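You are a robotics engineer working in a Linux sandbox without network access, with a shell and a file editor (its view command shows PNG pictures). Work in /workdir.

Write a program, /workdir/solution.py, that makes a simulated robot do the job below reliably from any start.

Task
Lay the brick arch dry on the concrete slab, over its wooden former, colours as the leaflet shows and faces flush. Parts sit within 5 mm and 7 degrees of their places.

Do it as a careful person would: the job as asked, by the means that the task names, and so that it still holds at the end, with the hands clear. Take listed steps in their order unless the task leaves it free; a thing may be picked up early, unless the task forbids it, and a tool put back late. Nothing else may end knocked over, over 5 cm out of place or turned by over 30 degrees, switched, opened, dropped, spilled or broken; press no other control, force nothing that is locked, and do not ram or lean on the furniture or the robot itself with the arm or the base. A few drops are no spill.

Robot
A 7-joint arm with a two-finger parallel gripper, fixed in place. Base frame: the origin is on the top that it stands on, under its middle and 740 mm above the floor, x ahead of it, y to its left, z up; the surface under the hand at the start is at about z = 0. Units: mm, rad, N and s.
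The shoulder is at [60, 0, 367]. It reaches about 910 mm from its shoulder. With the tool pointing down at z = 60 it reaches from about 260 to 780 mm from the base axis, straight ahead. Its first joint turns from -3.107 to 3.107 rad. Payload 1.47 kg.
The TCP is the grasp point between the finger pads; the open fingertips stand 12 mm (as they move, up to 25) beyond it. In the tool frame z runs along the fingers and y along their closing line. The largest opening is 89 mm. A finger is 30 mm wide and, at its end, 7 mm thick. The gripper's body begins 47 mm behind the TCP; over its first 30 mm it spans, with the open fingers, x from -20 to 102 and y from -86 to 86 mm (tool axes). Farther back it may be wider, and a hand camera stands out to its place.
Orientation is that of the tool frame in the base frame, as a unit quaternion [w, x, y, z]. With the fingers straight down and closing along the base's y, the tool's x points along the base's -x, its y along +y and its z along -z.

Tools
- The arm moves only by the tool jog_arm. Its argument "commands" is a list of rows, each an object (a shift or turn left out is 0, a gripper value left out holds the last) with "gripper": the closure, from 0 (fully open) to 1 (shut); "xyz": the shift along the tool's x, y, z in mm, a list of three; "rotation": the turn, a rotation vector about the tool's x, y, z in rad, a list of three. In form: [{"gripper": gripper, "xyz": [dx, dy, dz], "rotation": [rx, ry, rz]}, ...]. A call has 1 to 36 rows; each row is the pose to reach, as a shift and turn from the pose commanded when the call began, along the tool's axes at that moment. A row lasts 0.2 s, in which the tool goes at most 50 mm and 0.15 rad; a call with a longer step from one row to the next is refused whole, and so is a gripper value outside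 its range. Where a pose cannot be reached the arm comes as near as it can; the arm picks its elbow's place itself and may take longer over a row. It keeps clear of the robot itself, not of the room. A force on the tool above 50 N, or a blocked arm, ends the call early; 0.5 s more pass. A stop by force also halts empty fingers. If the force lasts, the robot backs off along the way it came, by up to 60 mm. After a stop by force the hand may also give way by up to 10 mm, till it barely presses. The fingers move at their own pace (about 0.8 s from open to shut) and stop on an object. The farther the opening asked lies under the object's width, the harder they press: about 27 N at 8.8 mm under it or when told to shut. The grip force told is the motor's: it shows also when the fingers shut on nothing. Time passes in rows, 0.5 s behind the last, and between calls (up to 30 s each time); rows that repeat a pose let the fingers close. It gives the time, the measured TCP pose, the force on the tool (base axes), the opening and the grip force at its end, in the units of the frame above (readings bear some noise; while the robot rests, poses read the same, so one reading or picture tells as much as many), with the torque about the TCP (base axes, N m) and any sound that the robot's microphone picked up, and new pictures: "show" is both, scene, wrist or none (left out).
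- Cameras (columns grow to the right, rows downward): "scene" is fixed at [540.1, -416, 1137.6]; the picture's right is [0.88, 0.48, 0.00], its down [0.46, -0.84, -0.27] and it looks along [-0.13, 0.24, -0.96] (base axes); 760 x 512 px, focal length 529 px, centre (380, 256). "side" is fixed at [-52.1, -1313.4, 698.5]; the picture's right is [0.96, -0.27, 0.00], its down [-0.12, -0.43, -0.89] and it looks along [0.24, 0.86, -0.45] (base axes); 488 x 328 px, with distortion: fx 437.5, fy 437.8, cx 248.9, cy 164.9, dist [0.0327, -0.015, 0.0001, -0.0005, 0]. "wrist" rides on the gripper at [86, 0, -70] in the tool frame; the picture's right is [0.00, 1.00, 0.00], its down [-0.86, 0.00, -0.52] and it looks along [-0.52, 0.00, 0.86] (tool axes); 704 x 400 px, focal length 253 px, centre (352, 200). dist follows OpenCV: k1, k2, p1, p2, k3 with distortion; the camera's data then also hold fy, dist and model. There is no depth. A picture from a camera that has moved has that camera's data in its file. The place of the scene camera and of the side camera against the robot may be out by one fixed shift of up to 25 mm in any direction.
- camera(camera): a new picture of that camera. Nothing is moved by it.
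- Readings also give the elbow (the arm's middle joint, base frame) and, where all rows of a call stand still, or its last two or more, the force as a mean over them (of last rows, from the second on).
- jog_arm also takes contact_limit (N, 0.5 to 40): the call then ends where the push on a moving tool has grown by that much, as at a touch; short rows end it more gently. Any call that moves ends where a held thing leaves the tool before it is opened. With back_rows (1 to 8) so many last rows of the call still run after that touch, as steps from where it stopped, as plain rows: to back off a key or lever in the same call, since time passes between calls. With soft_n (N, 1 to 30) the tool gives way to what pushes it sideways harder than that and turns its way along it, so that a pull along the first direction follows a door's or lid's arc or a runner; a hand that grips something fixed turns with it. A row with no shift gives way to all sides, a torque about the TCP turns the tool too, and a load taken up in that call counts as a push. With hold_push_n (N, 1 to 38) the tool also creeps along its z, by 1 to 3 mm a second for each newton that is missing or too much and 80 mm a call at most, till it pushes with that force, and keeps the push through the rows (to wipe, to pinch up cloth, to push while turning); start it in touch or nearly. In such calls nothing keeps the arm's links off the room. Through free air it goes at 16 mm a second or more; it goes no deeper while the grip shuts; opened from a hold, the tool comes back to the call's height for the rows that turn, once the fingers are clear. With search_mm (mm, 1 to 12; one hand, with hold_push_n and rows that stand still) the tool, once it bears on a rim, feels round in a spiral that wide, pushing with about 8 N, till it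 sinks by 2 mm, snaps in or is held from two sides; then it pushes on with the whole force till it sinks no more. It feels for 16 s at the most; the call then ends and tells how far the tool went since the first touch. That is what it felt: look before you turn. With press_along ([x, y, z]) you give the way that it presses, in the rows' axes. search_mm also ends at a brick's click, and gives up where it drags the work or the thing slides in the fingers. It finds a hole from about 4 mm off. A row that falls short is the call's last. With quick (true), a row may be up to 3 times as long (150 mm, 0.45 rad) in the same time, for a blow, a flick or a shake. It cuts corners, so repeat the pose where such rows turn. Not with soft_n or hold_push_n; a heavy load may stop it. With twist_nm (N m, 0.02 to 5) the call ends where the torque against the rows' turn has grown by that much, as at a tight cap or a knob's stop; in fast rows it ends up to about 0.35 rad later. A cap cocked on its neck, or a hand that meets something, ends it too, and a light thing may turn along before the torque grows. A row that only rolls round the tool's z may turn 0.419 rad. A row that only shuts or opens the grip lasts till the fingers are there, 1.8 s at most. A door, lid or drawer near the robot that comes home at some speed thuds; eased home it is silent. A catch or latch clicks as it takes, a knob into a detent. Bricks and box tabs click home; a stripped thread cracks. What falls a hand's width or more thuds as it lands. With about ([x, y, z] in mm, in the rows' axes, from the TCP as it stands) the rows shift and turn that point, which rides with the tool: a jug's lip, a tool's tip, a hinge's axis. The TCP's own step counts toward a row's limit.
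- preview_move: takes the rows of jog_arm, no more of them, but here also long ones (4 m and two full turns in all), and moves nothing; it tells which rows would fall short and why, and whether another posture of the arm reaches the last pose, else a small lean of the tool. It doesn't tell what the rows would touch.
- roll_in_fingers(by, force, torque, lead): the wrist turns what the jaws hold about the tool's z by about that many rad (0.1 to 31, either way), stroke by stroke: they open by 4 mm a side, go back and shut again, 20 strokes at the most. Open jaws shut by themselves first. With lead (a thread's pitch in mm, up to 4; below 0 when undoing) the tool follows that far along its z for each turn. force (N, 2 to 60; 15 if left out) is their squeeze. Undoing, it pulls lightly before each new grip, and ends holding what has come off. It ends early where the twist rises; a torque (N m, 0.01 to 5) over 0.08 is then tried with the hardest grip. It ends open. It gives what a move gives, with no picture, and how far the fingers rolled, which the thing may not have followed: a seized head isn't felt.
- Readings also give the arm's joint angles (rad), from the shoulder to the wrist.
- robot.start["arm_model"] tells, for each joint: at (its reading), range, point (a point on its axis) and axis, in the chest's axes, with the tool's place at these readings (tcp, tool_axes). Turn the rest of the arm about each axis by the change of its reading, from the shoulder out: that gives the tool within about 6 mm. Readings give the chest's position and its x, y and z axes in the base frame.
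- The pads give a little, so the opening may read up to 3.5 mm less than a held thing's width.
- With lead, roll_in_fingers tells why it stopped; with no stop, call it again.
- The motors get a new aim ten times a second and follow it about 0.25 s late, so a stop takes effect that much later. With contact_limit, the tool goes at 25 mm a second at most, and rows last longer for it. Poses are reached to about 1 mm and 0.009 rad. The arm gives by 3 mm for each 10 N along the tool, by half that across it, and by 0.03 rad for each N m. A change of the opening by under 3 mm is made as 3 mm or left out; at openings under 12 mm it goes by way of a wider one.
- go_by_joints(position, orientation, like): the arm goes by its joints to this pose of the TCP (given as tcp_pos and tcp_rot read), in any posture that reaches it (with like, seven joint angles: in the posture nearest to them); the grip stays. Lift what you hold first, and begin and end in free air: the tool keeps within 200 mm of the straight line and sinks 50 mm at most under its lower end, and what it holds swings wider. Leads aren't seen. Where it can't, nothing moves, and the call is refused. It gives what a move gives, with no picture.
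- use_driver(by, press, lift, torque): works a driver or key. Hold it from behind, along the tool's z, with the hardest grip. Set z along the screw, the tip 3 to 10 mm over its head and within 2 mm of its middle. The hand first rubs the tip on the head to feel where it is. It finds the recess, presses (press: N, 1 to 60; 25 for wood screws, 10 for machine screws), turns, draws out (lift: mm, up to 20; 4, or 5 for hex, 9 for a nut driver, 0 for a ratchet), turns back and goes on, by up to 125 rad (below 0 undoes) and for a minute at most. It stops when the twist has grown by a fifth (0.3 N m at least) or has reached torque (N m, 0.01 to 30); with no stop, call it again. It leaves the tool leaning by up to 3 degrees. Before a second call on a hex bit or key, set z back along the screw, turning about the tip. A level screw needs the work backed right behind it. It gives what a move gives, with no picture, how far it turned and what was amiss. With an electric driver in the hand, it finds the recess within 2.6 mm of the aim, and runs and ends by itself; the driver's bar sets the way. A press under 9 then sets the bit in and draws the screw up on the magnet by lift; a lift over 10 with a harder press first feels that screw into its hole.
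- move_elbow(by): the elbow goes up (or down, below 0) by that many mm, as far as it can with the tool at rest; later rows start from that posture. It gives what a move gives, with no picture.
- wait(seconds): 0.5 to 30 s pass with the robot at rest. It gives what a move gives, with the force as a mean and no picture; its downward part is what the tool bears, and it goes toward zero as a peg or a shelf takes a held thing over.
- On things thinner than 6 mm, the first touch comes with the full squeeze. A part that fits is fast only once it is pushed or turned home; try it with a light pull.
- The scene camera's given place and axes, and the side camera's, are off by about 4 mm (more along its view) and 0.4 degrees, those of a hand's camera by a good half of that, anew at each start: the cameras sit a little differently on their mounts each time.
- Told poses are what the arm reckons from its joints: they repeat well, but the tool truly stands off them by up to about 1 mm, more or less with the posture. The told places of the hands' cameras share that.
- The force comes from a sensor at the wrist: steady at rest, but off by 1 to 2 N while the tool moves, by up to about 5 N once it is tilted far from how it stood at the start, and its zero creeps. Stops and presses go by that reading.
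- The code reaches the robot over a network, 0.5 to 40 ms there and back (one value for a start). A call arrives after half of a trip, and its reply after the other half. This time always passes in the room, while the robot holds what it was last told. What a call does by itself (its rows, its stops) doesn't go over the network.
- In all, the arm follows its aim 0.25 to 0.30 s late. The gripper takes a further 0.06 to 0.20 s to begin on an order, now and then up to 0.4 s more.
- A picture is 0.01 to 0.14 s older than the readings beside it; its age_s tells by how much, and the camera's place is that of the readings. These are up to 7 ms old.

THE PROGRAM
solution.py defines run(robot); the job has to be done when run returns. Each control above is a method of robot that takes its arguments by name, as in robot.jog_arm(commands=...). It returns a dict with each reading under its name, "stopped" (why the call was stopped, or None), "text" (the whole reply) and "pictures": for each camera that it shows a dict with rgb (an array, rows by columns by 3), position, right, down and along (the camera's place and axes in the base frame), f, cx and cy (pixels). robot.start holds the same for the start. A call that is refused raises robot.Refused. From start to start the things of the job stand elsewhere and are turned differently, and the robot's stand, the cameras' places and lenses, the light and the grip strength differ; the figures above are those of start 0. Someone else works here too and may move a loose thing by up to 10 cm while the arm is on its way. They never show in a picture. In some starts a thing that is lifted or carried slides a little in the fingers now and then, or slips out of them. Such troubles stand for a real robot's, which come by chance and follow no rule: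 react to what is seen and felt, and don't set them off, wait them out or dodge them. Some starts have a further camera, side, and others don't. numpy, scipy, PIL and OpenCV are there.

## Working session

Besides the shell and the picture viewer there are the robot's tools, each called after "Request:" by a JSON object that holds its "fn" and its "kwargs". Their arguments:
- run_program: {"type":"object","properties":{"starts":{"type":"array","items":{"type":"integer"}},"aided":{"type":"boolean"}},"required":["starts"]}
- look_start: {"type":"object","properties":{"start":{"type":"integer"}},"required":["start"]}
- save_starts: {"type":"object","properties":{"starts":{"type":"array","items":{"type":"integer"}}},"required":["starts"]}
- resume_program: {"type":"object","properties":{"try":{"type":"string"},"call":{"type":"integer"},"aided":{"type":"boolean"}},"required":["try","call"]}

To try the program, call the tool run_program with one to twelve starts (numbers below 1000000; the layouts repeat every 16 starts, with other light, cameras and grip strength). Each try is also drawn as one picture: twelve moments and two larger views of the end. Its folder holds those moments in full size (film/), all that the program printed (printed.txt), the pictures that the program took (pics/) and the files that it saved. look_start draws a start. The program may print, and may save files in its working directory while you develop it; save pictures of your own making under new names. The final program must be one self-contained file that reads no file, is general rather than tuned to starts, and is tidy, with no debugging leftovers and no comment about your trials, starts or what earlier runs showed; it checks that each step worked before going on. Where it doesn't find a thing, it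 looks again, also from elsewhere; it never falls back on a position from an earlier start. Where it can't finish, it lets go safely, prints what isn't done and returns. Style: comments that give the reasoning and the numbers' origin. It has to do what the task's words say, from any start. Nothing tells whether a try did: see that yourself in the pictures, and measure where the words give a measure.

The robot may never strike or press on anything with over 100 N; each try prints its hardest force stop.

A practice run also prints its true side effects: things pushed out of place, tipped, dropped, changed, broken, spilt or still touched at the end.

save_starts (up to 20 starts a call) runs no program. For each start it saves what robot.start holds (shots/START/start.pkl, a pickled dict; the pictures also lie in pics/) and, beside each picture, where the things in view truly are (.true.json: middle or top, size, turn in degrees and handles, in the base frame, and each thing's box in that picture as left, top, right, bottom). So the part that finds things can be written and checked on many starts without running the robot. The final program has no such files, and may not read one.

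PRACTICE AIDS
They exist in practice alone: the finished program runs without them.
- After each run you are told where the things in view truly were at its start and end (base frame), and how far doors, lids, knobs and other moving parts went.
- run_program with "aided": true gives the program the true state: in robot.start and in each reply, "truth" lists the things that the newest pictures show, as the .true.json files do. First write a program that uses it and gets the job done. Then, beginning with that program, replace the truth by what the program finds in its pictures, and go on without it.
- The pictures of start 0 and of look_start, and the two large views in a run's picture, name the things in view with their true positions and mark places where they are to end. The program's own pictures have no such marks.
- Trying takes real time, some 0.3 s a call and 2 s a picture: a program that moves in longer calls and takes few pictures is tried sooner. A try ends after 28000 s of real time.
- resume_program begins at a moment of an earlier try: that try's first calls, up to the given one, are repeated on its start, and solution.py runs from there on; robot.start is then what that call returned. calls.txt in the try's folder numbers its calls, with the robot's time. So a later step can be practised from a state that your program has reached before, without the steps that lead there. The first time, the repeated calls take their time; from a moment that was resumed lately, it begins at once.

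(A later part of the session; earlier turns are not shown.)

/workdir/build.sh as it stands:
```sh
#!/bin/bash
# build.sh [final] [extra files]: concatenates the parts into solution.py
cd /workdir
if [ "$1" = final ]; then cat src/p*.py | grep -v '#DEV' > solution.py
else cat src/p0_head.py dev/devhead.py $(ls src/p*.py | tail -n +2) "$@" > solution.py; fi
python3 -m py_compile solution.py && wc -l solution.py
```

```bash
cd /workdir; cat src/p4_motion.py src/p5_plan.py
```

```text
# ---------------------------------------------------------------------------------------------
# Moving
# ---------------------------------------------------------------------------------------------

def wrap(angle):
    return (angle + np.pi) % (2 * np.pi) - np.pi


def to_polar(tool):
    """Bearing, radius and height about the shoulder, and the hand's lean and roll against them."""
    x, y, height = tool[:3, 3] - SHOULDER * [1, 1, 0]
    bearing = np.arctan2(y, x)
    local = pose(turn=-Z * bearing) @ tool
    axis = np.cross(-Z, local[:3, 2])
    lean = unit(axis) * np.arctan2(np.linalg.norm(axis), -local[2, 2])
    side = (pose(turn=-lean) @ local)[:3, 0]
    return np.array([bearing, np.hypot(x, y), height, *lean[:2], np.arctan2(side[1], side[0])])


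def from_polar(values):
    bearing, radius, height, lean_x, lean_y, roll = values
    return (pose(SHOULDER * [1, 1, 0], Z * bearing) @ pose([radius, 0, height], [lean_x, lean_y, 0])
            @ hand_down([0, 0, 0], roll))


def eased(distance, angle, step):
    """Shares of a move for each row, starting and ending slowly.

    A cosine's fastest part is pi / 2 times its mean. It stays below step mm and 0.14 rad a row,
    inside the 50 mm and 0.15 rad that jog_arm allows.
    """
    rows = int(np.ceil(np.pi / 2 * max(distance / step, angle / 0.135, 0.5)))
    return (1 - np.cos(np.pi * np.arange(1, rows + 1) / rows)) / 2


def straight(A, B, step=30.0):
    """Rows from A to B along a straight line."""
    turn, shift = turn_of(inverse(A) @ B), B[:3, 3] - A[:3, 3]
    return [shifted(A @ pose(turn=turn * s), shift * s) for s in eased(*apart(A, B), step)]


def swing(a, b, step=44.0):
    """Rows round the shoulder between two polar poses; the roll never crosses joint 7's gap."""
    rough = [from_polar(v) for v in np.linspace(a, b, 9)]
    fastest = 8 * np.max([apart(A, B) for A, B in zip(rough, rough[1:])], 0)
    return [from_polar(a + (b - a) * s) for s in eased(*fastest, step)]


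def thinned(items, count):
    """At most that many of the items, evenly picked, the first and the last among them."""
    return [items[k] for k in np.linspace(0, len(items) - 1, min(len(items), count)).round().astype(int)]


class Arm:
    """The robot's controls, in poses of the base frame."""

    def __init__(self, robot):
        self.robot = robot
        self.set_opening(FULL_OPENING)
        self.read(robot.start)
        self.aim = self.tool

    def read(self, reply):
        w, x, y, z = reply["tcp_rot"]
        self.tool = pose(reply["tcp_pos"], Rotation.from_quat([x, y, z, w]).as_rotvec())
        self.force = np.array(reply["force"], float)
        self.opening = reply["grip_width"]
        self.joints = np.array(reply["joint angles"], float)
        self.stopped = reply["stopped"]
        self.elbow = np.array(reply["elbow"], float)
        self.time = reply["t"]  #DEV

    def polar(self):
        """The tool's polar pose, its roll on the side of the gap that the joints are on."""
        values = to_polar(self.tool)
        by_joints = -self.joints[6] - self.joints[4] * np.cos(self.joints[5])
        values[5] = by_joints + wrap(values[5] - by_joints)
        return values

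    def rows(self, poses):
        steps = [inverse(self.aim) @ T for T in poses]
        return [{"gripper": self.closure, "xyz": T[:3, 3].tolist(), "rotation": turn_of(T).tolist()}
                for T in steps]

    def follow(self, poses, **options):
        """Run through the poses; False if the arm was stopped or fell short."""
        for first in range(0, len(poses), 36):
            batch = poses[first:first + 36]
            self.read(self.robot.jog_arm(commands=self.rows(batch), **options))
            distance, angle = apart(self.tool, batch[-1])
            log('    jog', self.time, len(batch), self.tool[:3, 3], 'err', self.tool[:3, 3] - batch[-1][:3, 3], angle * 1000, 'F', self.force, 'w', self.opening, 'elb', None if joints_for(self.tool) is None else round(np.linalg.norm(links(joints_for(self.tool))[1] - self.elbow)), self.stopped or '')  #DEV
            if self.stopped or distance > 8 or angle > 0.06:
                self.aim = self.tool
                return False
            # The commanded pose is not told and shifts at each stop, so half of what the arm
            # ends off its aim is put down to that.
            off = inverse(batch[-1]) @ self.tool
            self.aim = batch[-1] @ pose(off[:3, 3] / 2, turn_of(off) / 2)
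        return True

    def can_follow(self, poses):
        """Whether the arm's own control finds all these poses in reach, one after the other."""
        try:
            reply = self.robot.preview_move(commands=self.rows(poses))
        except self.robot.Refused:      # too long a way for a preview; the moves are watched anyway
            return True
        if "short" in reply["text"]: log('  preview', self.joints, reply["text"][:400])  #DEV
        return "short" not in reply["text"]

    def line(self, goal, step=30.0, **options):
        return self.follow([*straight(self.aim, goal, step), goal], **options)

    def set_opening(self, opening):
        """The closures were read off the gripper at a few openings."""
        self.wanted = opening
        self.closure = float(np.interp(opening, [0, 36, 52.8, 70.7, 88.8], [1, 0.6, 0.4, 0.2, 0]))

    def grip(self, opening):
        self.set_opening(opening)
        return self.follow([self.aim])

    def picture(self):
        return dict(self.robot.camera(camera="wrist")["pictures"]["wrist"], opening=self.opening)


# ---------------------------------------------------------------------------------------------
# Planning
# ---------------------------------------------------------------------------------------------

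HOVER = 80.0        # from this far back the camera sees a part whole, and all round it
OFFER = 30.0        # a part is held this far off its seat while both are measured
LIFT = 50.0
EASY = 2.6          # the cost up to which a move is made without looking for a better way


@functools.cache
def hand_points(opening):
    """Points all over the hand, in the tool frame, and the leeway that each one needs."""
    hand = hand_at(np.eye(4), opening)
    fingers, body = hand.kind.solids[:2], hand.kind.solids[2:]
    groups = [s.skin(6) for s in fingers] + [s.skin(15) for s in body]
    leeway = np.concatenate([np.full(len(g), 0 if k < 2 else 4) for k, g in enumerate(groups)])
    return place(hand.T, np.vstack(groups)), leeway


class Obstacles:
    """The table's top and some things, for asking how near the robot would come to them."""

    def __init__(self, things, table=True):
        self.ground = 0 if table else -np.inf
        solids = [(thing, solid) for thing in things for solid in thing.kind.body]
        normals = [solid.normals @ thing.T[:3, :3].T for thing, solid in solids]
        self.planes = [(n, (solid.offsets + n @ thing.T[:3, 3])[:, None])
                       for n, (thing, solid) in zip(normals, solids)]
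        self.middles = np.array([place(thing.T, solid.middle) for thing, solid in solids])
        self.radii = np.array([solid.radius for _, solid in solids])
        self.own = np.array([thing is COLUMN for thing, _ in solids])

    def gap(self, points, leeway=0, skip=False):
        """The least distance of the points, less their leeway; 40 mm stands for plenty."""
        middle = (points.max(0) + points.min(0)) / 2
        reach = (np.linalg.norm(points - middle, axis=1) + leeway).max()
        least = min((points[:, 2] - leeway).min() - self.ground, 40)
        apart_by = np.linalg.norm(self.middles - middle, axis=1) - self.radii - reach
        for k in np.flatnonzero((apart_by < least) > skip):
            normals, offsets = self.planes[k]
            beyond = normals @ points.T - offsets
            distance = beyond.max(0)
            if len(normals) == 6 and distance.min() > 0:    # faces about square to each other
                distance = np.sqrt((beyond.clip(0) ** 2).sum(0))
            least = min(least, (distance - leeway).min())
        return least

    def hand_gap(self, tool, opening):
        points, leeway = hand_points(2 * round(opening / 2))
        return self.gap(place(tool, points), leeway)

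    def arm_gap(self, tool):
        """The same for the wrist and the forearm, as a chain of balls; -1 if out of reach.

        The balls grow toward the elbow, whose place the arm picks itself. It also keeps clear
        of its own column by itself.
        """
        joints = joints_for(tool)
        if joints is None:
            return -1
        _, elbow, wrist = links(joints)
        flange, knuckle = place(tool, [-Z * 170, -Z * WRIST_TO_TCP])
        balls = np.vstack([np.linspace(flange, knuckle, 3), np.linspace(wrist, elbow, 7)[:5]])
        return self.gap(balls, np.array([44, 46, 52, 62, 66, 74, 82, 90]), self.own)


class Grasp:
    """The tool's pose in a part's frame, the width there, and the share of the pads that bears."""

    def __init__(self, T, width, bearing, middle):
        self.T, self.width, self.bearing, self.middle = T, width, bearing, middle
        self.opening = min(width + 18, FULL_OPENING)


@functools.cache
def grasps_of(kind):
    """All the ways to pinch a kind of part, every 10 degrees round each closing line."""
    pad = np.array(list(itertools.product(np.linspace(-13, 13, 5), [0], np.linspace(-35, -2, 7))))
    grasps = []
    for solid, anchor, axis in kind.holds:
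        for y, angle in itertools.product((axis, -axis), np.arange(0, 360, 10) * DEG):
            z = pose(turn=axis * angle)[:3, :3] @ np.roll(axis, 1)
            rate = solid.normals @ y
            for across, depth in itertools.product((0, -7, 7, -14, 14), (3, 7, 10.5, 15, 20)):
                tips = frame(anchor + across * np.cross(y, z) + depth * z, np.cross(y, z), y, z)
                points = place(tips, pad)
                room = solid.offsets - points @ solid.normals.T
                half = (room[:, rate > 0.5] / rate[rate > 0.5]).min(1) * (room.min(1) > 0)
                bears = half > max(half.max() - 2.5, 0)     # the pads give by about that much
                width = 2 * half.max()
                if bears.mean() > 0.3 and width < FULL_OPENING - 4:
                    grasps.append(Grasp(tips @ pose(-Z * fingertip(width)), width, bears.mean(),
                                        points[bears].mean(0)))
    return grasps


def offered(seat):
    """The pose in which a part waits before its seat."""
    return shifted(seat.T, OFFER * seat.way_out)


def pick_gap(part, grasp, others, everything):
    """The least room on the way to a part, round the closing fingers and on lifting it."""
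    tool = part.T @ grasp.T
    hover, lifted = tool @ pose(-Z * HOVER), shifted(tool, Z * LIFT)
    yield others.hand_gap(tool, grasp.width)
    yield everything.hand_gap(tool, grasp.opening) + 3 * (grasp.opening == FULL_OPENING)
    yield from (others.arm_gap(T) for T in (tool, hover, lifted))
    for share in (0.25, 0.6, 1):
        yield others.hand_gap(tool @ pose(-Z * HOVER * share), grasp.opening)
        yield others.hand_gap(shifted(tool, Z * LIFT * share), grasp.width)
        yield others.hand_gap(shifted(hover, Z * 120 * share), grasp.opening)


def put_gap(seat, held, width, others):
    """The same for setting a part down, held in this pose of the tool frame, and leaving it."""
    tool = seat.T @ inverse(held)
    offer, hover = offered(seat) @ inverse(held), tool @ pose(-Z * HOVER)
    yield others.hand_gap(tool, width)
    yield others.hand_gap(tool, width + 14)
    yield from (others.arm_gap(T) for T in (tool, offer, hover))
    for share in (0.25, 0.6, 1):
        yield others.hand_gap(shifted(tool, OFFER * share * seat.way_out), width)
        yield others.hand_gap(tool @ pose(-Z * HOVER * share), width + 14)
        yield others.hand_gap(shifted(offer, Z * 120 * share), width)


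def least(gaps, needed=2.5):
    """The least of the gaps; gives up at the first that is too narrow."""
    result = np.inf
    for gap in gaps:
        result = min(result, gap)
        if result < needed:
            return -np.inf
    return result


def best_move(part, seats, things, barred=(), limit=np.inf):
    """The cheapest (cost, grasp, seat) that takes a part to one of the seats; None if none does.

    The cost counts against a leaning hand, little pad on the part, a long lever to its centre
    of mass and narrow gaps.
    """
    if not seats:
        return None
    rest = [thing for thing in things if thing is not part]
    others, everything = Obstacles(rest), Obstacles([*rest, part])
    grasps = [grasp for grasp in grasps_of(part.kind) if grasp not in barred]
    fingers = np.array([grasp.T[:3, 2] for grasp in grasps])
    levers = np.array([grasp.middle for grasp in grasps]) - part.kind.centre
    weakness = 1.5 * (1 - np.array([grasp.bearing for grasp in grasps]))

    def strain(T):
        lean = np.arccos(np.clip(-fingers @ T[2, :3], -1, 1))
        lever = np.linalg.norm(levers @ T[:2, :3].T, axis=1) / part.kind.radius
        return np.where(lean < 70 * DEG, lean ** 2, np.inf) + 2 * lever ** 2

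    ends = [Seat(seat.kind, seat.colour, seat.T @ S, seat.way_out)
            for seat in seats for S in part.kind.symmetries]
    costs = np.array([weakness + strain(part.T) + strain(end.T) for end in ends])
    at_pick = functools.cache(lambda grasp: least(pick_gap(part, grasp, others, everything)))
    best = None
    for index in np.argsort(costs, axis=None):
        end, grasp, cost = ends[index // len(grasps)], grasps[index % len(grasps)], costs.flat[index]
        if cost >= limit:
            break
        if at_pick(grasp) > 0:
            gaps = np.array([at_pick(grasp), least(put_gap(end, inverse(grasp.T), grasp.width, others))])
            cost += (0.6 * (1 - gaps.clip(-1e9, 6) / 6) ** 2 * 4).sum()
            if gaps[1] > 0 and cost < limit:
                best, limit = (cost, grasp, end), cost
    return best


def resting_places(part, things, table, stances):
    """Seats on roomy spots of the table where the arm works at ease, at eight headings each."""
    grid = table_grid(table, 25, 75) + 25 * Z
    radius = np.linalg.norm((grid - SHOULDER)[:, :2], axis=1)
    room = np.min([t.distance(grid) - 30 * (t.kind in (SLAB, LEAFLET) or t is STAND)
                   for t in things if t is not part], 0) - part.kind.radius
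    merit = (np.minimum(room, 70) - 0.3 * (abs(radius - 470) - 90).clip(0)
             - 0.02 * np.linalg.norm(grid - part.centre, axis=1))
    merit[(room < 12) | (radius < 270) | (radius > 680)] = -np.inf
    seats = []
    for _ in range(4):
        if merit.max() > -np.inf:
            spot = grid[merit.argmax()]
            merit[np.linalg.norm(grid - spot, axis=1) < 110] = -np.inf
            bearing = np.arctan2(spot[1], spot[0] - SHOULDER[0])
            turns = np.arange(0, 180 if part.kind is STRAIGHT else 360, 45) * DEG
            seats += [Seat(part.kind, part.colour, pose(spot * [1, 1, 0], Z * (bearing + a)) @ T, Z)
                      for a in turns for T in stances]
    return seats


def move_aside(part, things, table, barred, seat=None):
    """A move to a free spot on the table; given a seat, to a spot from which it can go on there.

    A part that cannot be turned far enough is set down on an edge, to tip the rest of the way.
    """
    stances = part.kind.stances[:4 - (part.kind is FORMER)]
    if seat:
        stances = [T for T in stances if abs(T[2, 1]) < 0.1
                   and max((T @ S)[2, :3] @ seat.T[2, :3] for S in part.kind.symmetries) > 0.6]
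    rest = [thing for thing in things if thing is not part]
    places = resting_places(part, things, table, stances)
    for _ in range(6):
        move = best_move(part, places, things, barred)
        if not move:
            break
        if not seat or best_move(part.at(move[2].T), [seat], rest, limit=EASY):
            return move
        places = [place for place in places if (place.error_to(move[2].T) > 0.1).any()]
    if seat and part.kind is not FORMER and abs(part.T[2, 1]) > 0.5:
        edges = [part.kind.resting_on(-(pose(turn=axis * tip) @ T)[2, :3]) for T in stances[:2]
                 for axis in (np.cross(T[:3, 1], Z),) for tip in (-25 * DEG, 25 * DEG)]
        return best_move(part, resting_places(part, things, table, edges), things, barred)
    return None


def raised(values, height):
    """A polar pose at that height at least, drawn in or out till the arm reaches it."""
    for pull in range(0, 300, 30):
        trial = np.array(values)
        trial[1:3] = values[1] + pull * np.sign(450 - values[1]), max(values[2], height)
        if joints_for(from_polar(trial)) is not None:
            break
    return trial


def route(start, goal, opening, load, things):
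    """Rows from a polar pose up and across to above the goal; None if there is no way.

    The lowest way is taken that keeps 15 mm from all known things and passes above any brick,
    known or not, that rests on the table.
    """
    obstacles = Obstacles(things)
    carried = np.zeros((0, 3)) if load is None else place(load.T, load.kind.skin)
    points, leeway = hand_points(2 * round(opening / 2))
    points, leeway = np.vstack([points, carried]), np.r_[leeway, np.zeros(len(carried))]

    def clear(rows, gap, floor):
        return all(place(T, points)[:, 2].min() > floor and obstacles.gap(place(T, points), leeway) > gap
                   and obstacles.arm_gap(T) > 0 for T in rows)

    for height in range(100, 500, 30):
        up, over = raised(start, height), raised(to_polar(goal), height)
        legs = [(from_polar(start), from_polar(up)), (goal, from_polar(over))]
        if (clear(swing(up, over, 25), 15, KEY_LENGTH + 10)
                and all(clear([T for T in straight(A, B, 20) if apart(A, T)[0] > 15], 1, 0)
                        for A, B in legs)):
            return straight(*legs[0], 40) + swing(up, over)
    return None
```

```bash
cd /workdir; cat src/p6_site.py
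```

```text
# ---------------------------------------------------------------------------------------------
# Knowing where everything is
# ---------------------------------------------------------------------------------------------

class Trouble(Exception):
    """The job cannot go on."""


class Site:
    """What is known of the table and of all on it, kept up to date from the wrist camera."""

    def __init__(self, arm):
        self.arm = arm
        self.balance = self.table = self.wall = self.slab = None
        self.correction = np.eye(4)
        self.fixtures = [STAND, COLUMN]
        self.parts = []
        self.seats = arch_seats(np.eye(4))
        self.held = None        # its pose is in the tool frame
        self.arch_in_doubt = False

    @property
    def in_hand(self):
        return self.held.at(self.arm.tool @ self.held.T)

    @property
    def visible(self):
        return self.fixtures + self.parts + ([self.in_hand] if self.held else [])

    @property
    def obstacles(self):
        return [self.wall] + self.fixtures + self.parts

    def floor(self, points):
        """The height of the table or the slab under the points."""
        if self.slab is None:
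            return np.zeros(len(points))
        local = place(inverse(self.slab.T), points)
        return self.slab.T[2, 3] * (abs(local[:, :2]) < SLAB.corners.max(0)[:2]).all(1)

    def on_slab(self, thing):
        return self.floor(thing.centre[None])[0] > 0

    def settled(self, thing):
        """The thing set flat on the table; None if it leans or lies on something else."""
        flat = thing.settled()
        distance, angle = thing.error_to(flat.T)
        square = min(abs(flat.T[2, 1]), 1 - abs(flat.T[2, 1])) < 0.01
        return flat if distance < 3 and angle < 0.07 and square else None

    def missing(self):
        """One seat for each part that is known neither on the table nor in the hand."""
        seats = list(self.seats)
        for part in self.parts + [self.held] * bool(self.held):
            taken = next((seat for seat in seats if seat.suits(part)), None)
            seats = [seat for seat in seats if seat is not taken]
        return seats

    def filling(self, seat):
        """The part that sits well in this seat, if any."""
        return next((part for part in self.parts
                     if seat.suits(part) and (part.error_to(seat.T) < GOOD_FIT).all()), None)

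    # Getting about

    def go_over(self, goal):
        """Move the hand to somewhere above the goal; False if it did not get there."""
        arm = self.arm
        for _ in range(2):
            rows = route(arm.polar(), goal, max(arm.opening, arm.wanted), self.held, self.obstacles)
            if rows:
                return arm.follow(rows)
            if Obstacles(self.obstacles).hand_gap(arm.tool, arm.opening) < 30:
                self.withdraw()
        log('  NO ROUTE', goal[:3, 3])  #DEV
        return False

    def go_to(self, goal):
        return self.go_over(goal) and (apart(self.arm.aim, goal)[0] < 1 or self.arm.line(goal, 40))

    def withdraw(self):
        """Get the hand out of a tight place, gently and by the roomiest way."""
        arm, obstacles = self.arm, Obstacles(self.obstacles)
        back = -arm.aim[:3, 2]
        ways = [unit(Z + share * back) for share in (0, 0.5, 1, 3, 100)]

        def room(way):
            tools = [shifted(arm.aim, way * distance) for distance in (8, 20, 35, 60)]
            gaps = [obstacles.hand_gap(T, arm.opening) for T in tools]
            if self.held:
                gaps += [obstacles.gap(place(T @ self.held.T, self.held.kind.skin)) for T in tools]
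            return np.minimum(gaps, 10).sum() + 5 * way[2]

        arm.line(shifted(arm.aim, 60 * max(ways, key=room)), contact_limit=20)

    # Taking pictures

    def views_of(self, pictures):
        return [View(p, self.balance, self.correction, p["opening"]) for p in pictures]

    def look(self):
        return self.views_of([self.arm.picture()])[0]

    def pictures_from(self, poses):
        """Pictures from those of the poses that are in reach and well clear of everything."""
        obstacles = Obstacles(self.obstacles)
        return [self.arm.picture() for T in poses
                if min(obstacles.hand_gap(T, FULL_OPENING), obstacles.arm_gap(T)) > 25
                and self.go_to(T)]

    def tour(self, offset=0.0):
        """Pictures of the whole table: a near ring looking inward, a far ring looking down."""
        poses = []
        for radius, lean in ((270, 0.15), (610, 0.5)):
            ring = [aimed_at(place(pose(SHOULDER * [1, 1, 0], Z * b), X * radius), 480, b, lean)
                    for b in np.arange(120, -121, -5) * DEG + offset]
            ring = [T for T in ring if self.wall.distance(T[:3, 3]) > 150
                    and inside_table(self.table, T[:3, 3]) > -30]
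            poses = poses[::-1] + thinned(ring, len(ring) // 6 + 2)
        return self.pictures_from(poses)

    def round_about(self, point, height):
        """Pictures of one spot from both sides and from beyond it, with the TCP that high."""
        bearing = np.arctan2(point[1], point[0] - SHOULDER[0])
        poses = []
        for heading, lean in ((1.5, 0.05), (1.5, 0.8), (0, 0.05), (0, 0.7), (-1.5, 0.8), (-1.5, 0.05)):
            trials = (aimed_at(point, d, bearing + heading, lean) for d in range(200, 900, 10))
            poses.append(next(T for T in trials if T[2, 3] > height))
        return self.pictures_from(poses)

    # Finding things

    def find_table(self, pictures, views_of):
        hues_seen = [hue for hue in (table_hue(picture["rgb"]) for picture in pictures) if hue]
        if not hues_seen:
            raise Trouble("the table is not to be seen")
        self.balance = np.median(hues_seen, 0)
        views = views_of(pictures)
        self.table = table_outline(views)
        self.wall = wall_behind(self.table)
        return views

    def survey(self):
        """Find the leaflet and the slab, fit the camera's mount to the slab, find the parts."""
        self.find_table([self.arm.robot.start["pictures"]["scene"]],
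                        lambda pictures: [View(pictures[0], self.balance)])
        # Until all is known the hand stays well above the leaflet's top, the highest thing here.
        self.arm.line(shifted(self.arm.aim, Z * max(370 - self.arm.aim[2, 3], 0)))
        pictures = []
        for offset in (0, 12 * DEG, -12 * DEG):
            pictures += self.tour(offset)
            views = self.find_table(pictures, self.views_of)
            leaflet = search(views, self.fixtures, self.table, [LEAFLET], GREY, self.floor,
                             [GREY, BEIGE, RED])
            slab = search(views, self.fixtures + leaflet, self.table, [SLAB], GREY, self.floor)
            if slab and leaflet:
                break
        else:
            raise Trouble("the slab and the leaflet were not both found")
        slab, leaflet = slab[0], leaflet[0]
        self.fixtures += [leaflet, slab]
        views += self.views_of(self.round_about(slab.centre, 310))
        self.correction = calibrate(views, [slab], self.fixtures, self.correction)
        self.slab, self.seats = slab, arch_seats(slab.T)
        # The leaflet's outline says little about its place along the table: that is tried by steps.
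        trials = [fit_edges(leaflet.at(leaflet.T @ pose(Y * shift)), views, [slab], ON_TABLE,
                            reaches=(4, 2)) for shift in range(-40, 41, 10)]
        leaflet.T = max(trials, key=lambda trial: edge_match(trial, views, [slab])).T
        log('slab', slab.T[:3, 3], turn_of(slab.T), 'mount', self.correction[:3, 3], turn_of(self.correction) * 1000, len(views), 'leaflet', leaflet.centre, edge_match(leaflet, views, [slab]))  #DEV
        self.find_parts(views)

    def find_parts(self, views, near=None):
        """Search pictures for the missing parts; near a given spot also for ones that lean."""
        for colour, family in SORTS:
            def wanted():
                return [seat.kind for seat in self.missing()
                        if seat.colour == colour and seat.kind in family]

            if wanted():
                kinds = [kind for kind in family if kind in wanted()]
                self.parts += search(views, self.visible, self.table, kinds, colour, self.floor,
                                     most=len(wanted()))
            for kind in family:     # one too many of a kind was taken for the wrong one
                alike = [p for p in self.parts if p.kind is kind and p.colour == colour]
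                if wanted() and len(alike) > sum(seat.suits(p) for seat in self.seats for p in alike[:1]):
                    self.parts.remove(min(alike, key=lambda p: edge_match(p, views, self.visible)))
                    self.parts += search(views, self.visible, self.table, wanted()[:1], colour, self.floor)
            for kind in wanted() if near is not None else []:
                self.parts += search_anyhow(views, self.visible, self.table, [kind], colour, near)
        log('found', len(self.parts), 'missing', *map(str, self.missing()))  #DEV

    def refit(self, part, views):
        """The part as the pictures show it near its known pose; None if they do not."""
        flat = self.settled(part)
        others = [thing for thing in self.visible if thing is not part]
        fitted = fit_edges(flat or part, views, others, NEAR_FLAT if flat else NEARBY,
                           reaches=(5, 3, 2, 1.5, 1))
        match, share = edge_match(fitted, views, others), colour_shares(fitted, views, others)
        log('  refit', str(part), fitted.centre, 'moved', fitted.centre - part.centre, fitted.error_to(part.T)[1] / DEG, 'match', match, share[part.colour], bool(flat))  #DEV
        return fitted if match > 0.6 and share[part.colour] > 0.8 else None

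    def review(self, views):
        """Forget the loose parts where the pictures show bare table; doubt the arch likewise."""
        for part in list(self.parts):
            share = colour_shares(part, views, self.visible)
            if self.on_slab(part) and share.sum() - share[part.colour] > 0.25:
                log('  doubt', str(part), part.centre, share)  #DEV
                self.arch_in_doubt = True
            elif not self.on_slab(part) and share[TABLE] > 0.15:
                log('  gone', str(part), part.centre, share)  #DEV
                self.parts.remove(part)

    def update(self, view):
        """Take in what one picture shows to have moved."""
        count = len(self.parts)
        self.review([view])
        if len(self.parts) < count:
            self.find_parts([view])

    def inspect_arch(self):
        """Measure all that stands on the slab anew; returns the views."""
        views = self.views_of(self.round_about(place(self.slab.T, Z * 110), 345))
        for part in sorted(filter(self.on_slab, self.parts), key=lambda part: part.centre[2]):
            seen = self.refit(part, views)
            if seen:
                part.T = seen.T
            else:
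                self.parts.remove(part)
        self.arch_in_doubt = False
        self.review(views)
        if self.missing():
            self.find_parts(views, self.slab.centre)
        self.arch_in_doubt = False

    def recover(self, near, offset):
        """Look for the missing parts round a spot, and failing that all over the table."""
        near = near * [1, 1, 0]
        for take in (lambda: self.round_about(near, 310), lambda: self.tour(offset)):
            if self.missing():
                views = self.views_of(take())
                self.review(views)
                self.find_parts(views, near)

    # Measuring at close range

    def drift(self, view):
        """The small shift by which this picture shows the slab off its known pose."""
        formed = self.filling(self.seats[0])
        guide = Thing(SLAB_WITH_FORMER if formed else SLAB, GREY, self.slab.T)
        others = [thing for thing in self.visible if thing not in (formed, self.slab)]
        fitted = fit_edges(guide, [view], others, DRIFT, reaches=(2.5, 1.5, 1, 1))
        log('  drift', place(inverse(guide.T), fitted.T[:3, 3]), turn_of(inverse(guide.T) @ fitted.T) * 1000, edge_match(fitted, [view], others))  #DEV
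        return fitted.T @ inverse(guide.T)

    def measure_held(self, view):
        """Measure how the held part sits in the fingers; False if that is not to be made out."""
        pads = view.tool @ pose(Z * 6)

        def fitted(start):
            part = fit_edges(start, [view], [], IN_FINGERS, pads, reaches=(6, 4, 2, 1.5, 1))
            share = colour_shares(part, [view], [])
            return edge_match(part, [view], []) - (share.sum() - share[part.colour]), part

        expected = self.held.at(view.tool @ self.held.T)
        match, part = fitted(expected)
        if match < 0.8:     # it may have slid or turned between the pads
            slips = itertools.product(range(-24, 25, 4), range(-12, 33, 4), np.arange(-48, 49, 6) * DEG)
            poses = np.array([pads @ pose([x, 0, z], Y * a) @ inverse(pads) @ expected.T
                              for x, z, a in slips])
            scores = Evidence([view], [part.colour], []).score(part.kind, poses, 12)
            trials = [fitted(expected.at(poses[k])) for k in np.argsort(-scores)[:40:2]]
            match, part = max([(match + 0.05, part), *trials], key=lambda trial: trial[0])
        held = self.held.at(inverse(view.tool) @ part.T)
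        log('  held', held.centre - self.held.centre, turn_of(held.T @ inverse(self.held.T)) / DEG, 'match', match)  #DEV
        if match > 0.5:
            self.held = held
        return match > 0.5
```

```bash
cd /workdir; cat src/p7_work.py; cat dev/pt.py dev/devhead.py dev/ed.py
```

```text
# ---------------------------------------------------------------------------------------------
# Building
# ---------------------------------------------------------------------------------------------

class Mason:
    """Brings the parts to their seats one by one, and puts right what goes wrong on the way."""

    def __init__(self, arm, site):
        self.arm, self.site = arm, site
        self.barred = set()     # grasps that have just failed
        self.width = 0.0        # of what is held

    def laid(self):
        """For each seat, the part that sits well in it and on well laid ones; else None."""
        parts = []
        for k, seat in enumerate(self.site.seats):
            below = parts[-2:] if seat.kind is KEYSTONE else parts[max(k - 2, 0):][:1]
            parts.append(self.site.filling(seat) if all(below) else None)
        return parts

    def build(self):
        site = self.site
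        searches, lost, checked = 0, 0, False
        for _ in range(110):
            laid = self.laid()
            seat = None if all(laid) else site.seats[laid.index(None)]
            lacking = seat and not any(seat.suits(p) and p not in laid for p in site.parts)
            if site.held:
                self.unload()
            elif site.arch_in_doubt or not (seat or checked):
                self.arm.set_opening(FULL_OPENING)
                site.inspect_arch()
                checked = True
            elif not seat:
                return
            elif len(site.missing()) > lost or lacking:
                searches = searches + 1 if len(site.missing()) <= lost else 0
                if searches > 2:
                    raise Trouble(f"a {seat} is nowhere to be seen")
                self.arm.set_opening(FULL_OPENING)
                site.recover(self.arm.tool[:3, 3], searches * 10 * DEG)
                lost = len(site.missing())
            else:
                checked, lost = False, len(site.missing())
                self.make_move(*self.choose(seat, laid))
        raise Trouble("too many attempts have failed")

    def choose(self, seat, laid):
        """The next part to move, with its grasp and where it goes."""
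        site = self.site
        things = site.obstacles
        spare = [part for part in site.parts if part not in laid]
        empty = [s for s, part in zip(site.seats, laid) if not part]
        astray = [part for part in spare
                  if min(s.distance(place(part.T, part.kind.skin)).min() for s in empty) < 4]

        def aside(parts, onward=None):
            for part in parts:
                move = move_aside(part, things, site.table, self.barred, onward)
                if move:
                    return part, move
            return None

        # What lies where the arch is to be goes first, from the top down.
        if len(astray) > 1 or astray and not seat.suits(astray[0]):
            choice = aside(sorted(astray, key=lambda part: -part.centre[2]))
            if not choice:
                raise Trouble(f"a {astray[0]} lies in the way and cannot be taken")
            return choice
        suited = astray or [part for part in spare if seat.suits(part)]
        best, cost = None, np.inf
        for part in suited:
            move = best_move(part, [seat], things, self.barred, cost)
            best, cost = ((part, move), move[0]) if move else (best, cost)
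        if cost < EASY:
            return best
        choice = aside(self.in_the_way(suited, [seat], spare, EASY)) or aside(suited, seat)
        if choice and choice[1][0] < cost:
            return choice
        for part in [] if best else suited:
            places = resting_places(part, things, site.table, part.kind.stances)
            choice = aside(self.in_the_way([part], places, spare, np.inf)) or aside([part])
            if choice:
                return choice
        if best:
            return best
        raise Trouble(f"there is no way to bring a {seat}")

    def in_the_way(self, parts, seats, spare, limit):
        """The loose parts that keep one of these parts from being taken to one of the seats."""
        fixed = [thing for thing in self.site.obstacles if thing not in spare]
        for part in parts:
            move = best_move(part, seats, fixed, self.barred, limit)
            if move:
                _, grasp, end = move
                alone = {other: Obstacles([other], table=False) for other in spare if other is not part}
                return [other for other, it in alone.items() if min(
                    *pick_gap(part, grasp, it, it), *put_gap(end, inverse(grasp.T), grasp.width, it)) < 5]
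        return []

    def make_move(self, part, move):
        _, grasp, seat = move
        log('MOVE', sum(map(bool, self.laid())), str(part), part.centre, '->', seat.centre, 'cost', move[0], 'w', grasp.width, 'lean', np.arccos(-(part.T @ grasp.T)[2, 2]) / DEG, np.arccos(-(seat.T @ grasp.T)[2, 2]) / DEG, 'real', _time.time() % 10000)  #DEV
        if self.rehearse(part, grasp, seat) and self.pick(part, grasp) and self.put(seat):
            self.barred.clear()

    def bar(self, grasp):
        """Rule out a grasp that failed, and those much like it."""
        kind = next(kind for kind in (STRAIGHT, WEDGE, KEYSTONE, FORMER) if grasp in grasps_of(kind))
        self.barred |= {other for other in grasps_of(kind) if apart(other.T, grasp.T)[1] < 0.1}

    def rehearse(self, part, grasp, seat):
        """Whether there is a way for the whole move, and the arm can follow it."""
        things = self.site.obstacles
        tool, end = part.T @ grasp.T, seat.T @ grasp.T
        hover, lifted, offer = tool @ pose(-Z * HOVER), shifted(tool, Z * LIFT), offered(seat) @ grasp.T
        there = route(self.arm.polar(), hover, grasp.opening, None, things)
        if not there:
            self.site.withdraw()
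            there = route(self.arm.polar(), hover, grasp.opening, None, things)
        back = route(to_polar(lifted), offer, grasp.width, part.at(inverse(grasp.T)),
                     [thing for thing in things if thing is not part])
        if there and back and self.arm.can_follow(
                [*thinned(there, 13), hover, tool, lifted, *thinned(back, 16), offer, end,
                 end @ pose(-Z * HOVER)]):
            return True
        log('  rehearsal failed', bool(there), bool(back))  #DEV
        self.bar(grasp)
        return False

    def pick(self, part, grasp):
        """Look at the part from just above, grip it and lift it; False if it is not held."""
        arm, site = self.arm, self.site
        arm.set_opening(grasp.opening)
        if not site.go_to(part.T @ grasp.T @ pose(-Z * HOVER)):
            return self.mishap(grasp)
        view = site.look()
        seen = site.refit(part, [view])
        if seen:
            part.T = seen.T
        elif site.on_slab(part):
            site.arch_in_doubt = True
            return False
        else:
            site.parts.remove(part)
            site.find_parts([view])
        site.update(view)
        rest = [thing for thing in site.obstacles if thing is not part]
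        if part not in site.parts or least(
                pick_gap(part, grasp, Obstacles(rest), Obstacles([*rest, part])), 1.5) < 0:
            return False
        tool = part.T @ grasp.T
        if not (arm.line(tool @ pose(-Z * (HOVER - 15))) and arm.line(tool, contact_limit=8)):
            return self.mishap(grasp)
        arm.grip(grasp.width - 14)      # 9 mm under the width gives the full squeeze
        if abs(arm.opening + 1 - grasp.width) > 4:
            arm.grip(grasp.opening)
            return self.mishap(None)
        site.parts.remove(part)
        site.held, self.width = part.at(inverse(arm.tool) @ part.T), arm.opening
        arm.line(shifted(tool, Z * LIFT), 15)
        return self.still_holding()

    def mishap(self, grasp):
        """Something was not where it was thought to be: back away, to look again."""
        log('  MISHAP', self.arm.stopped)  #DEV
        if grasp:
            self.bar(grasp)
        self.site.withdraw()
        self.site.update(self.site.look())
        return False

    def still_holding(self):
        """The fingers close further when the part has slipped out."""
        site = self.site
        if "left" in (self.arm.stopped or "") or "held" in (self.arm.stopped or ""):
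            self.arm.follow([self.arm.aim])
        if site.held and self.arm.opening < self.width - 6:
            log('  DROPPED', site.in_hand.centre)  #DEV
            site.arch_in_doubt |= site.slab.distance(site.in_hand.centre * [1, 1, 0]) < 120
            site.held = None
            site.withdraw()
        return site.held is not None

    def put(self, seat):
        """Set the held part down in a seat and let go; False if that did not come about."""
        arm, site = self.arm, self.site
        on_arch, drift = site.on_slab(seat), np.eye(4)

        def tool_at(gap):
            return shifted(drift @ seat.T, gap * seat.way_out) @ inverse(site.held.T)

        arrived = site.go_over(tool_at(OFFER))
        if not (self.still_holding() and arrived):
            return False
        for gap in (OFFER, 7, 0):
            view = site.look()
            known = site.measure_held(view)
            site.update(view)
            others = Obstacles(site.obstacles)
            free = others.gap(place(seat.T, seat.kind.skin)) > -3.5
            if not (known and free and least(put_gap(seat, site.held.T, self.width, others), 1) > 0):
                log('  cannot put', known, free)  #DEV
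                break
            if on_arch and gap < OFFER:
                drift = site.drift(view)
            if gap:
                arrived = arm.line(tool_at(gap), contact_limit=6)
            else:
                arm.line(tool_at(2.5), 2, contact_limit=5)
                arm.line(tool_at(0), 0.8, contact_limit=4)
                log('  at', place(inverse(drift @ site.slab.T), site.in_hand.centre) - place(inverse(site.slab.T), seat.centre), site.in_hand.error_to(drift @ seat.T)[1] / DEG)  #DEV
                arrived = apart(arm.tool, tool_at(0))[0] < 3
            if not self.still_holding():
                return False
            if not arrived:
                break
        else:
            self.let_go(on_arch)
            return True
        site.arch_in_doubt |= on_arch and not arrived
        site.withdraw()
        self.still_holding()
        return False

    def let_go(self, on_arch):
        """Open, back away and see how the part has come to rest."""
        arm, site = self.arm, self.site
        part, site.held = site.in_hand, None
        site.parts.append(part)
        arm.grip(self.width + 14)
        arm.line(arm.aim @ pose(-Z * HOVER), 20)
        view = site.look()
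        seen = site.refit(part, [view])
        if seen:
            part.T = inverse(site.drift(view)) @ seen.T if on_arch else seen.T
            log('  LAID', [(k, place(inverse(site.slab.T), part.centre) - place(inverse(site.slab.T), s.centre), round(part.error_to(s.T)[1] / DEG, 1)) for k, s in enumerate(site.seats) if part.error_to(s.T)[0] < 15])  #DEV
        elif not on_arch:
            site.parts.remove(part)
            site.find_parts([view])
        site.arch_in_doubt |= on_arch and part not in self.laid()
        site.update(view)

    def unload(self):
        """Set a part that could not be laid down on a free spot of the table."""
        site = self.site
        site.measure_held(site.look())
        others, held = Obstacles(site.obstacles), site.held
        places = [Seat(s.kind, s.colour, s.T @ S, Z) for S in held.kind.symmetries
                  for s in resting_places(held, site.obstacles, site.table, held.kind.stances[:3])]
        for seat in sorted(places, key=lambda seat: (seat.T @ inverse(held.T))[2, 2]):
            if least(put_gap(seat, held.T, self.width, others)) > 0:
                self.put(seat)
                return
        raise Trouble(f"there is no place to set the {held} down")


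def run(robot):
    arm = Arm(robot)
    site = Site(arm)
    log('start', _time.time() % 10000)  #DEV
    try:
        site.survey()
        import pickle; pickle.dump((site.table, [([STRAIGHT, WEDGE, KEYSTONE, FORMER, SLAB, LEAFLET].index(k.kind), k.colour, k.T) for k in site.visible[2:]]), open('world.pkl', 'wb'))  #DEV
        Mason(arm, site).build()
    except Trouble as why:
        print("Not done:", why)
    log('end', _time.time() % 10000, _time.process_time())  #DEV
# offline planner test on a try's world.pkl
import sys; args=sys.argv[1:]; sys.argv=sys.argv[:1]
exec(open('/workdir/dev/vt.py').read().split("if __name__")[0])
import time as _time
for f in ('p4_motion','p5_plan','p6_site','p7_work'): exec(open(f'/workdir/src/{f}.py').read())
KINDS=[STRAIGHT,WEDGE,KEYSTONE,FORMER,SLAB,LEAFLET]
def world(run):
    table,w=pickle.load(open(run+'/world.pkl','rb'))
    things=[Thing(KINDS[k],c,T) for k,c,T in w]
    site=Site(None); site.table=table; site.wall=wall_behind(table)
    site.slab=[t for t in things if t.kind is SLAB][0]; site.seats=arch_seats(site.slab.T)
    site.fixtures+=[t for t in things if t.kind in KINDS[4:]]; site.parts=[t for t in things if t.kind in KINDS[:4]]
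    return site
def play(site,steps=40,verbose=True):
    m=Mason(None,site); out=[]; at=to_polar(hand_down([450,0,370],0))
    for _ in range(steps):
        laid=m.laid()
        if all(laid): break
        t0=time.time(); k=laid.index(None)
        try: part,(c,g,end)=m.choose(site.seats[k],laid)
        except Trouble as e: out.append(f'TROUBLE {k} {e} {time.time()-t0:.0f}s'); break
        tool=part.T@g.T
        there=route(at,tool@pose(-Z*HOVER),g.opening,None,site.obstacles)
        back=route(to_polar(shifted(tool,Z*LIFT)),offered(end)@g.T,g.width,part.at(inverse(g.T)),[t for t in site.obstacles if t is not part])
        lean=lambda T: round(np.degrees(np.arccos(-(T@g.T)[2,2])))
        out.append(f'{k}{"" if site.on_slab(end) else " ASIDE"+str(part.centre.round())}:{c:.1f} w{g.width:.0f} {lean(part.T)}/{lean(end.T)}'+(f' {time.time()-t0:.0f}s' if time.time()-t0>3 else '')+('' if there and back else f' NOROUTE{bool(there)}{bool(back)}'))
        if not(there and back): m.bar(g); continue
        m.barred.clear(); part.T=end.T if site.on_slab(end) else part.at(end.T).settled().T; at=to_polar(end.T@g.T@pose(-Z*HOVER))
    return out
if __name__=='__main__':
    for run in sorted(glob.glob('/workdir/runs/'+args[0])):
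        t0=time.time(); print(run[14:],' | '.join(play(world(run))),round(time.time()-t0))

DEBUG = False
import time as _time
np.set_printoptions(precision=2, suppress=True, linewidth=200, legacy='1.25')
def log(*a):
    with open('log.txt', 'a') as f:
        print(*[round(x, 2) if isinstance(x, float) else x for x in a], file=f)

def sub(path, pairs):
    path='/workdir/src/'+path
    s=open(path).read()
    for a,b in pairs:
        assert s.count(a)==1,(path,a,s.count(a))
        s=s.replace(a,b)
    open(path,'w').write(s)
def between(path,a,b,new):
    path='/workdir/src/'+path
    s=open(path).read(); i=s.index(a); j=s.index(b,i) if b else len(s)
    open(path,'w').write(s[:i]+new+s[j:])
```

```bash
cd /workdir; ./build.sh
```

```text
1822 solution.py
```

Request:
{"fn": "run_program", "kwargs": {"starts": [0,1]}}

```text
start 0: the program ran to its end; ended at 1519 s after 841 calls; force stops 0; side effects: none; picture: runs/008_start0/film.png
truly, at the start (base frame, mm): wooden former middle [22.0, -223.0, 87.0], turned 28.0 degrees; red straight brick middle [421.0, -181.0, 15.0], turned 173.0 degrees; red straight brick middle [549.0, -134.0, 15.0], turned -86.0 degrees; beige straight brick middle [252.0, -405.0, 15.0], turned -64.0 degrees; beige straight brick middle [625.0, -41.0, 15.0], turned 117.0 degrees; red straight brick middle [145.0, -539.0, 15.0], turned 143.0 degrees; red straight brick middle [689.0, 100.0, 15.0], turned 25.0 degrees; beige wedge brick middle [286.0, -284.0, 20.0], turned 14.0 degrees; beige wedge brick middle [585.0, 115.0, 20.0], turned 42.0 degrees; red wedge brick middle [171.0, -319.0, 20.0], turned 50.0 degrees; red wedge brick middle [644.0, 210.0, 20.0], turned 34.0 degrees; beige wedge brick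 middle [-45.0, -370.0, 33.0], turned -78.0 degrees; beige wedge brick middle [586.0, 306.0, 33.0], turned 108.0 degrees; red wedge brick middle [339.0, 93.0, 33.0], turned 160.0 degrees; red wedge brick middle [408.0, 173.0, 33.0], turned -48.0 degrees; grey keystone middle [512.0, 153.0, 42.0], turned 148.0 degrees
truly, at the end (base frame, mm): wooden former middle [-238.0, -300.0, 87.0], turned 91.0 degrees; red straight brick middle [421.0, -181.0, 15.0], turned 173.0 degrees; red straight brick middle [549.0, -134.0, 15.0], turned -86.0 degrees; beige straight brick middle [252.0, -405.0, 15.0], turned -64.0 degrees; beige straight brick middle [625.0, -41.0, 15.0], turned 117.0 degrees; red straight brick middle [145.0, -539.0, 15.0], turned 143.0 degrees; red straight brick middle [689.0, 100.0, 15.0], turned 25.0 degrees; beige wedge brick middle [286.0, -284.0, 20.0], turned 14.0 degrees; beige wedge brick middle [585.0, 115.0, 20.0], turned 42.0 degrees; red wedge brick middle [171.0, -319.0, 20.0], turned 50.0 degrees; red wedge brick middle [644.0, 210.0, 20.0], turned 34.0 degrees; beige wedge brick middle [-45.0, -370.0, 33.0], turned -78.0 degrees; beige wedge brick middle [586.0, 306.0, 33.0], turned 108.0 degrees; red wedge brick middle [339.0, 93.0, 33.0], turned 160.0 degrees; red wedge brick middle [408.0, 173.0, 33.0], turned -48.0 degrees; grey keystone middle [512.0, 153.0, 42.0], turned 148.0 degrees
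Not done: too many attempts have failed

start 1: the program ran to its end; ended at 214 s after 115 calls; force stops 0; side effects: none; picture: runs/008_start1/film.png
truly, at the start (base frame, mm): wooden former middle [197.0, -271.0, 87.0], turned 84.0 degrees; red straight brick middle [510.0, 138.0, 15.0], turned -74.0 degrees; red straight brick middle [419.0, 160.0, 15.0], turned -62.0 degrees; beige straight brick middle [458.0, 23.0, 15.0], turned 64.0 degrees; beige straight brick middle [477.0, 393.0, 15.0], turned -82.0 degrees; red straight brick middle [462.0, -167.0, 15.0], turned -68.0 degrees; red straight brick middle [438.0, 256.0, 15.0], turned -33.0 degrees; beige wedge brick middle [315.0, -133.0, 20.0], turned 85.0 degrees; beige wedge brick middle [299.0, 403.0, 20.0], turned 73.0 degrees; red wedge brick middle [302.0, -262.0, 20.0], turned 106.0 degrees; red wedge brick middle [297.0, 510.0, 20.0], turned 57.0 degrees; beige wedge brick middle [476.0, -291.0, 33.0], turned -60.0 degrees; beige wedge brick middle [393.0, 477.0, 33.0], turned 148.0 degrees; red wedge brick middle [197.0, 511.0, 33.0], turned 25.0 degrees; red wedge brick middle [177.0, 424.0, 33.0], turned 84.0 degrees; grey keystone middle [170.0, 337.0, 42.0], turned 73.0 degrees
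truly, at the end (base frame, mm): wooden former middle [75.0, -389.0, 87.0], turned -87.0 degrees; red straight brick middle [510.0, 138.0, 15.0], turned -74.0 degrees; red straight brick middle [419.0, 160.0, 15.0], turned -62.0 degrees; beige straight brick middle [458.0, 23.0, 15.0], turned 64.0 degrees; beige straight brick middle [477.0, 393.0, 15.0], turned -82.0 degrees; red straight brick middle [462.0, -167.0, 15.0], turned -68.0 degrees; red straight brick middle [438.0, 256.0, 15.0], turned -33.0 degrees; beige wedge brick middle [315.0, -133.0, 20.0], turned 85.0 degrees; beige wedge brick middle [299.0, 403.0, 20.0], turned 73.0 degrees; red wedge brick middle [302.0, -262.0, 20.0], turned 106.0 degrees; red wedge brick middle [297.0, 510.0, 20.0], turned 57.0 degrees; beige wedge brick middle [476.0, -291.0, 33.0], turned -60.0 degrees; beige wedge brick middle [393.0, 477.0, 33.0], turned 148.0 degrees; red wedge brick middle [197.0, 511.0, 33.0], turned 25.0 degrees; red wedge brick middle [177.0, 424.0, 33.0], turned 84.0 degrees; grey keystone middle [170.0, 337.0, 42.0], turned 73.0 degrees
Not done: there is no way to bring a wooden former
```

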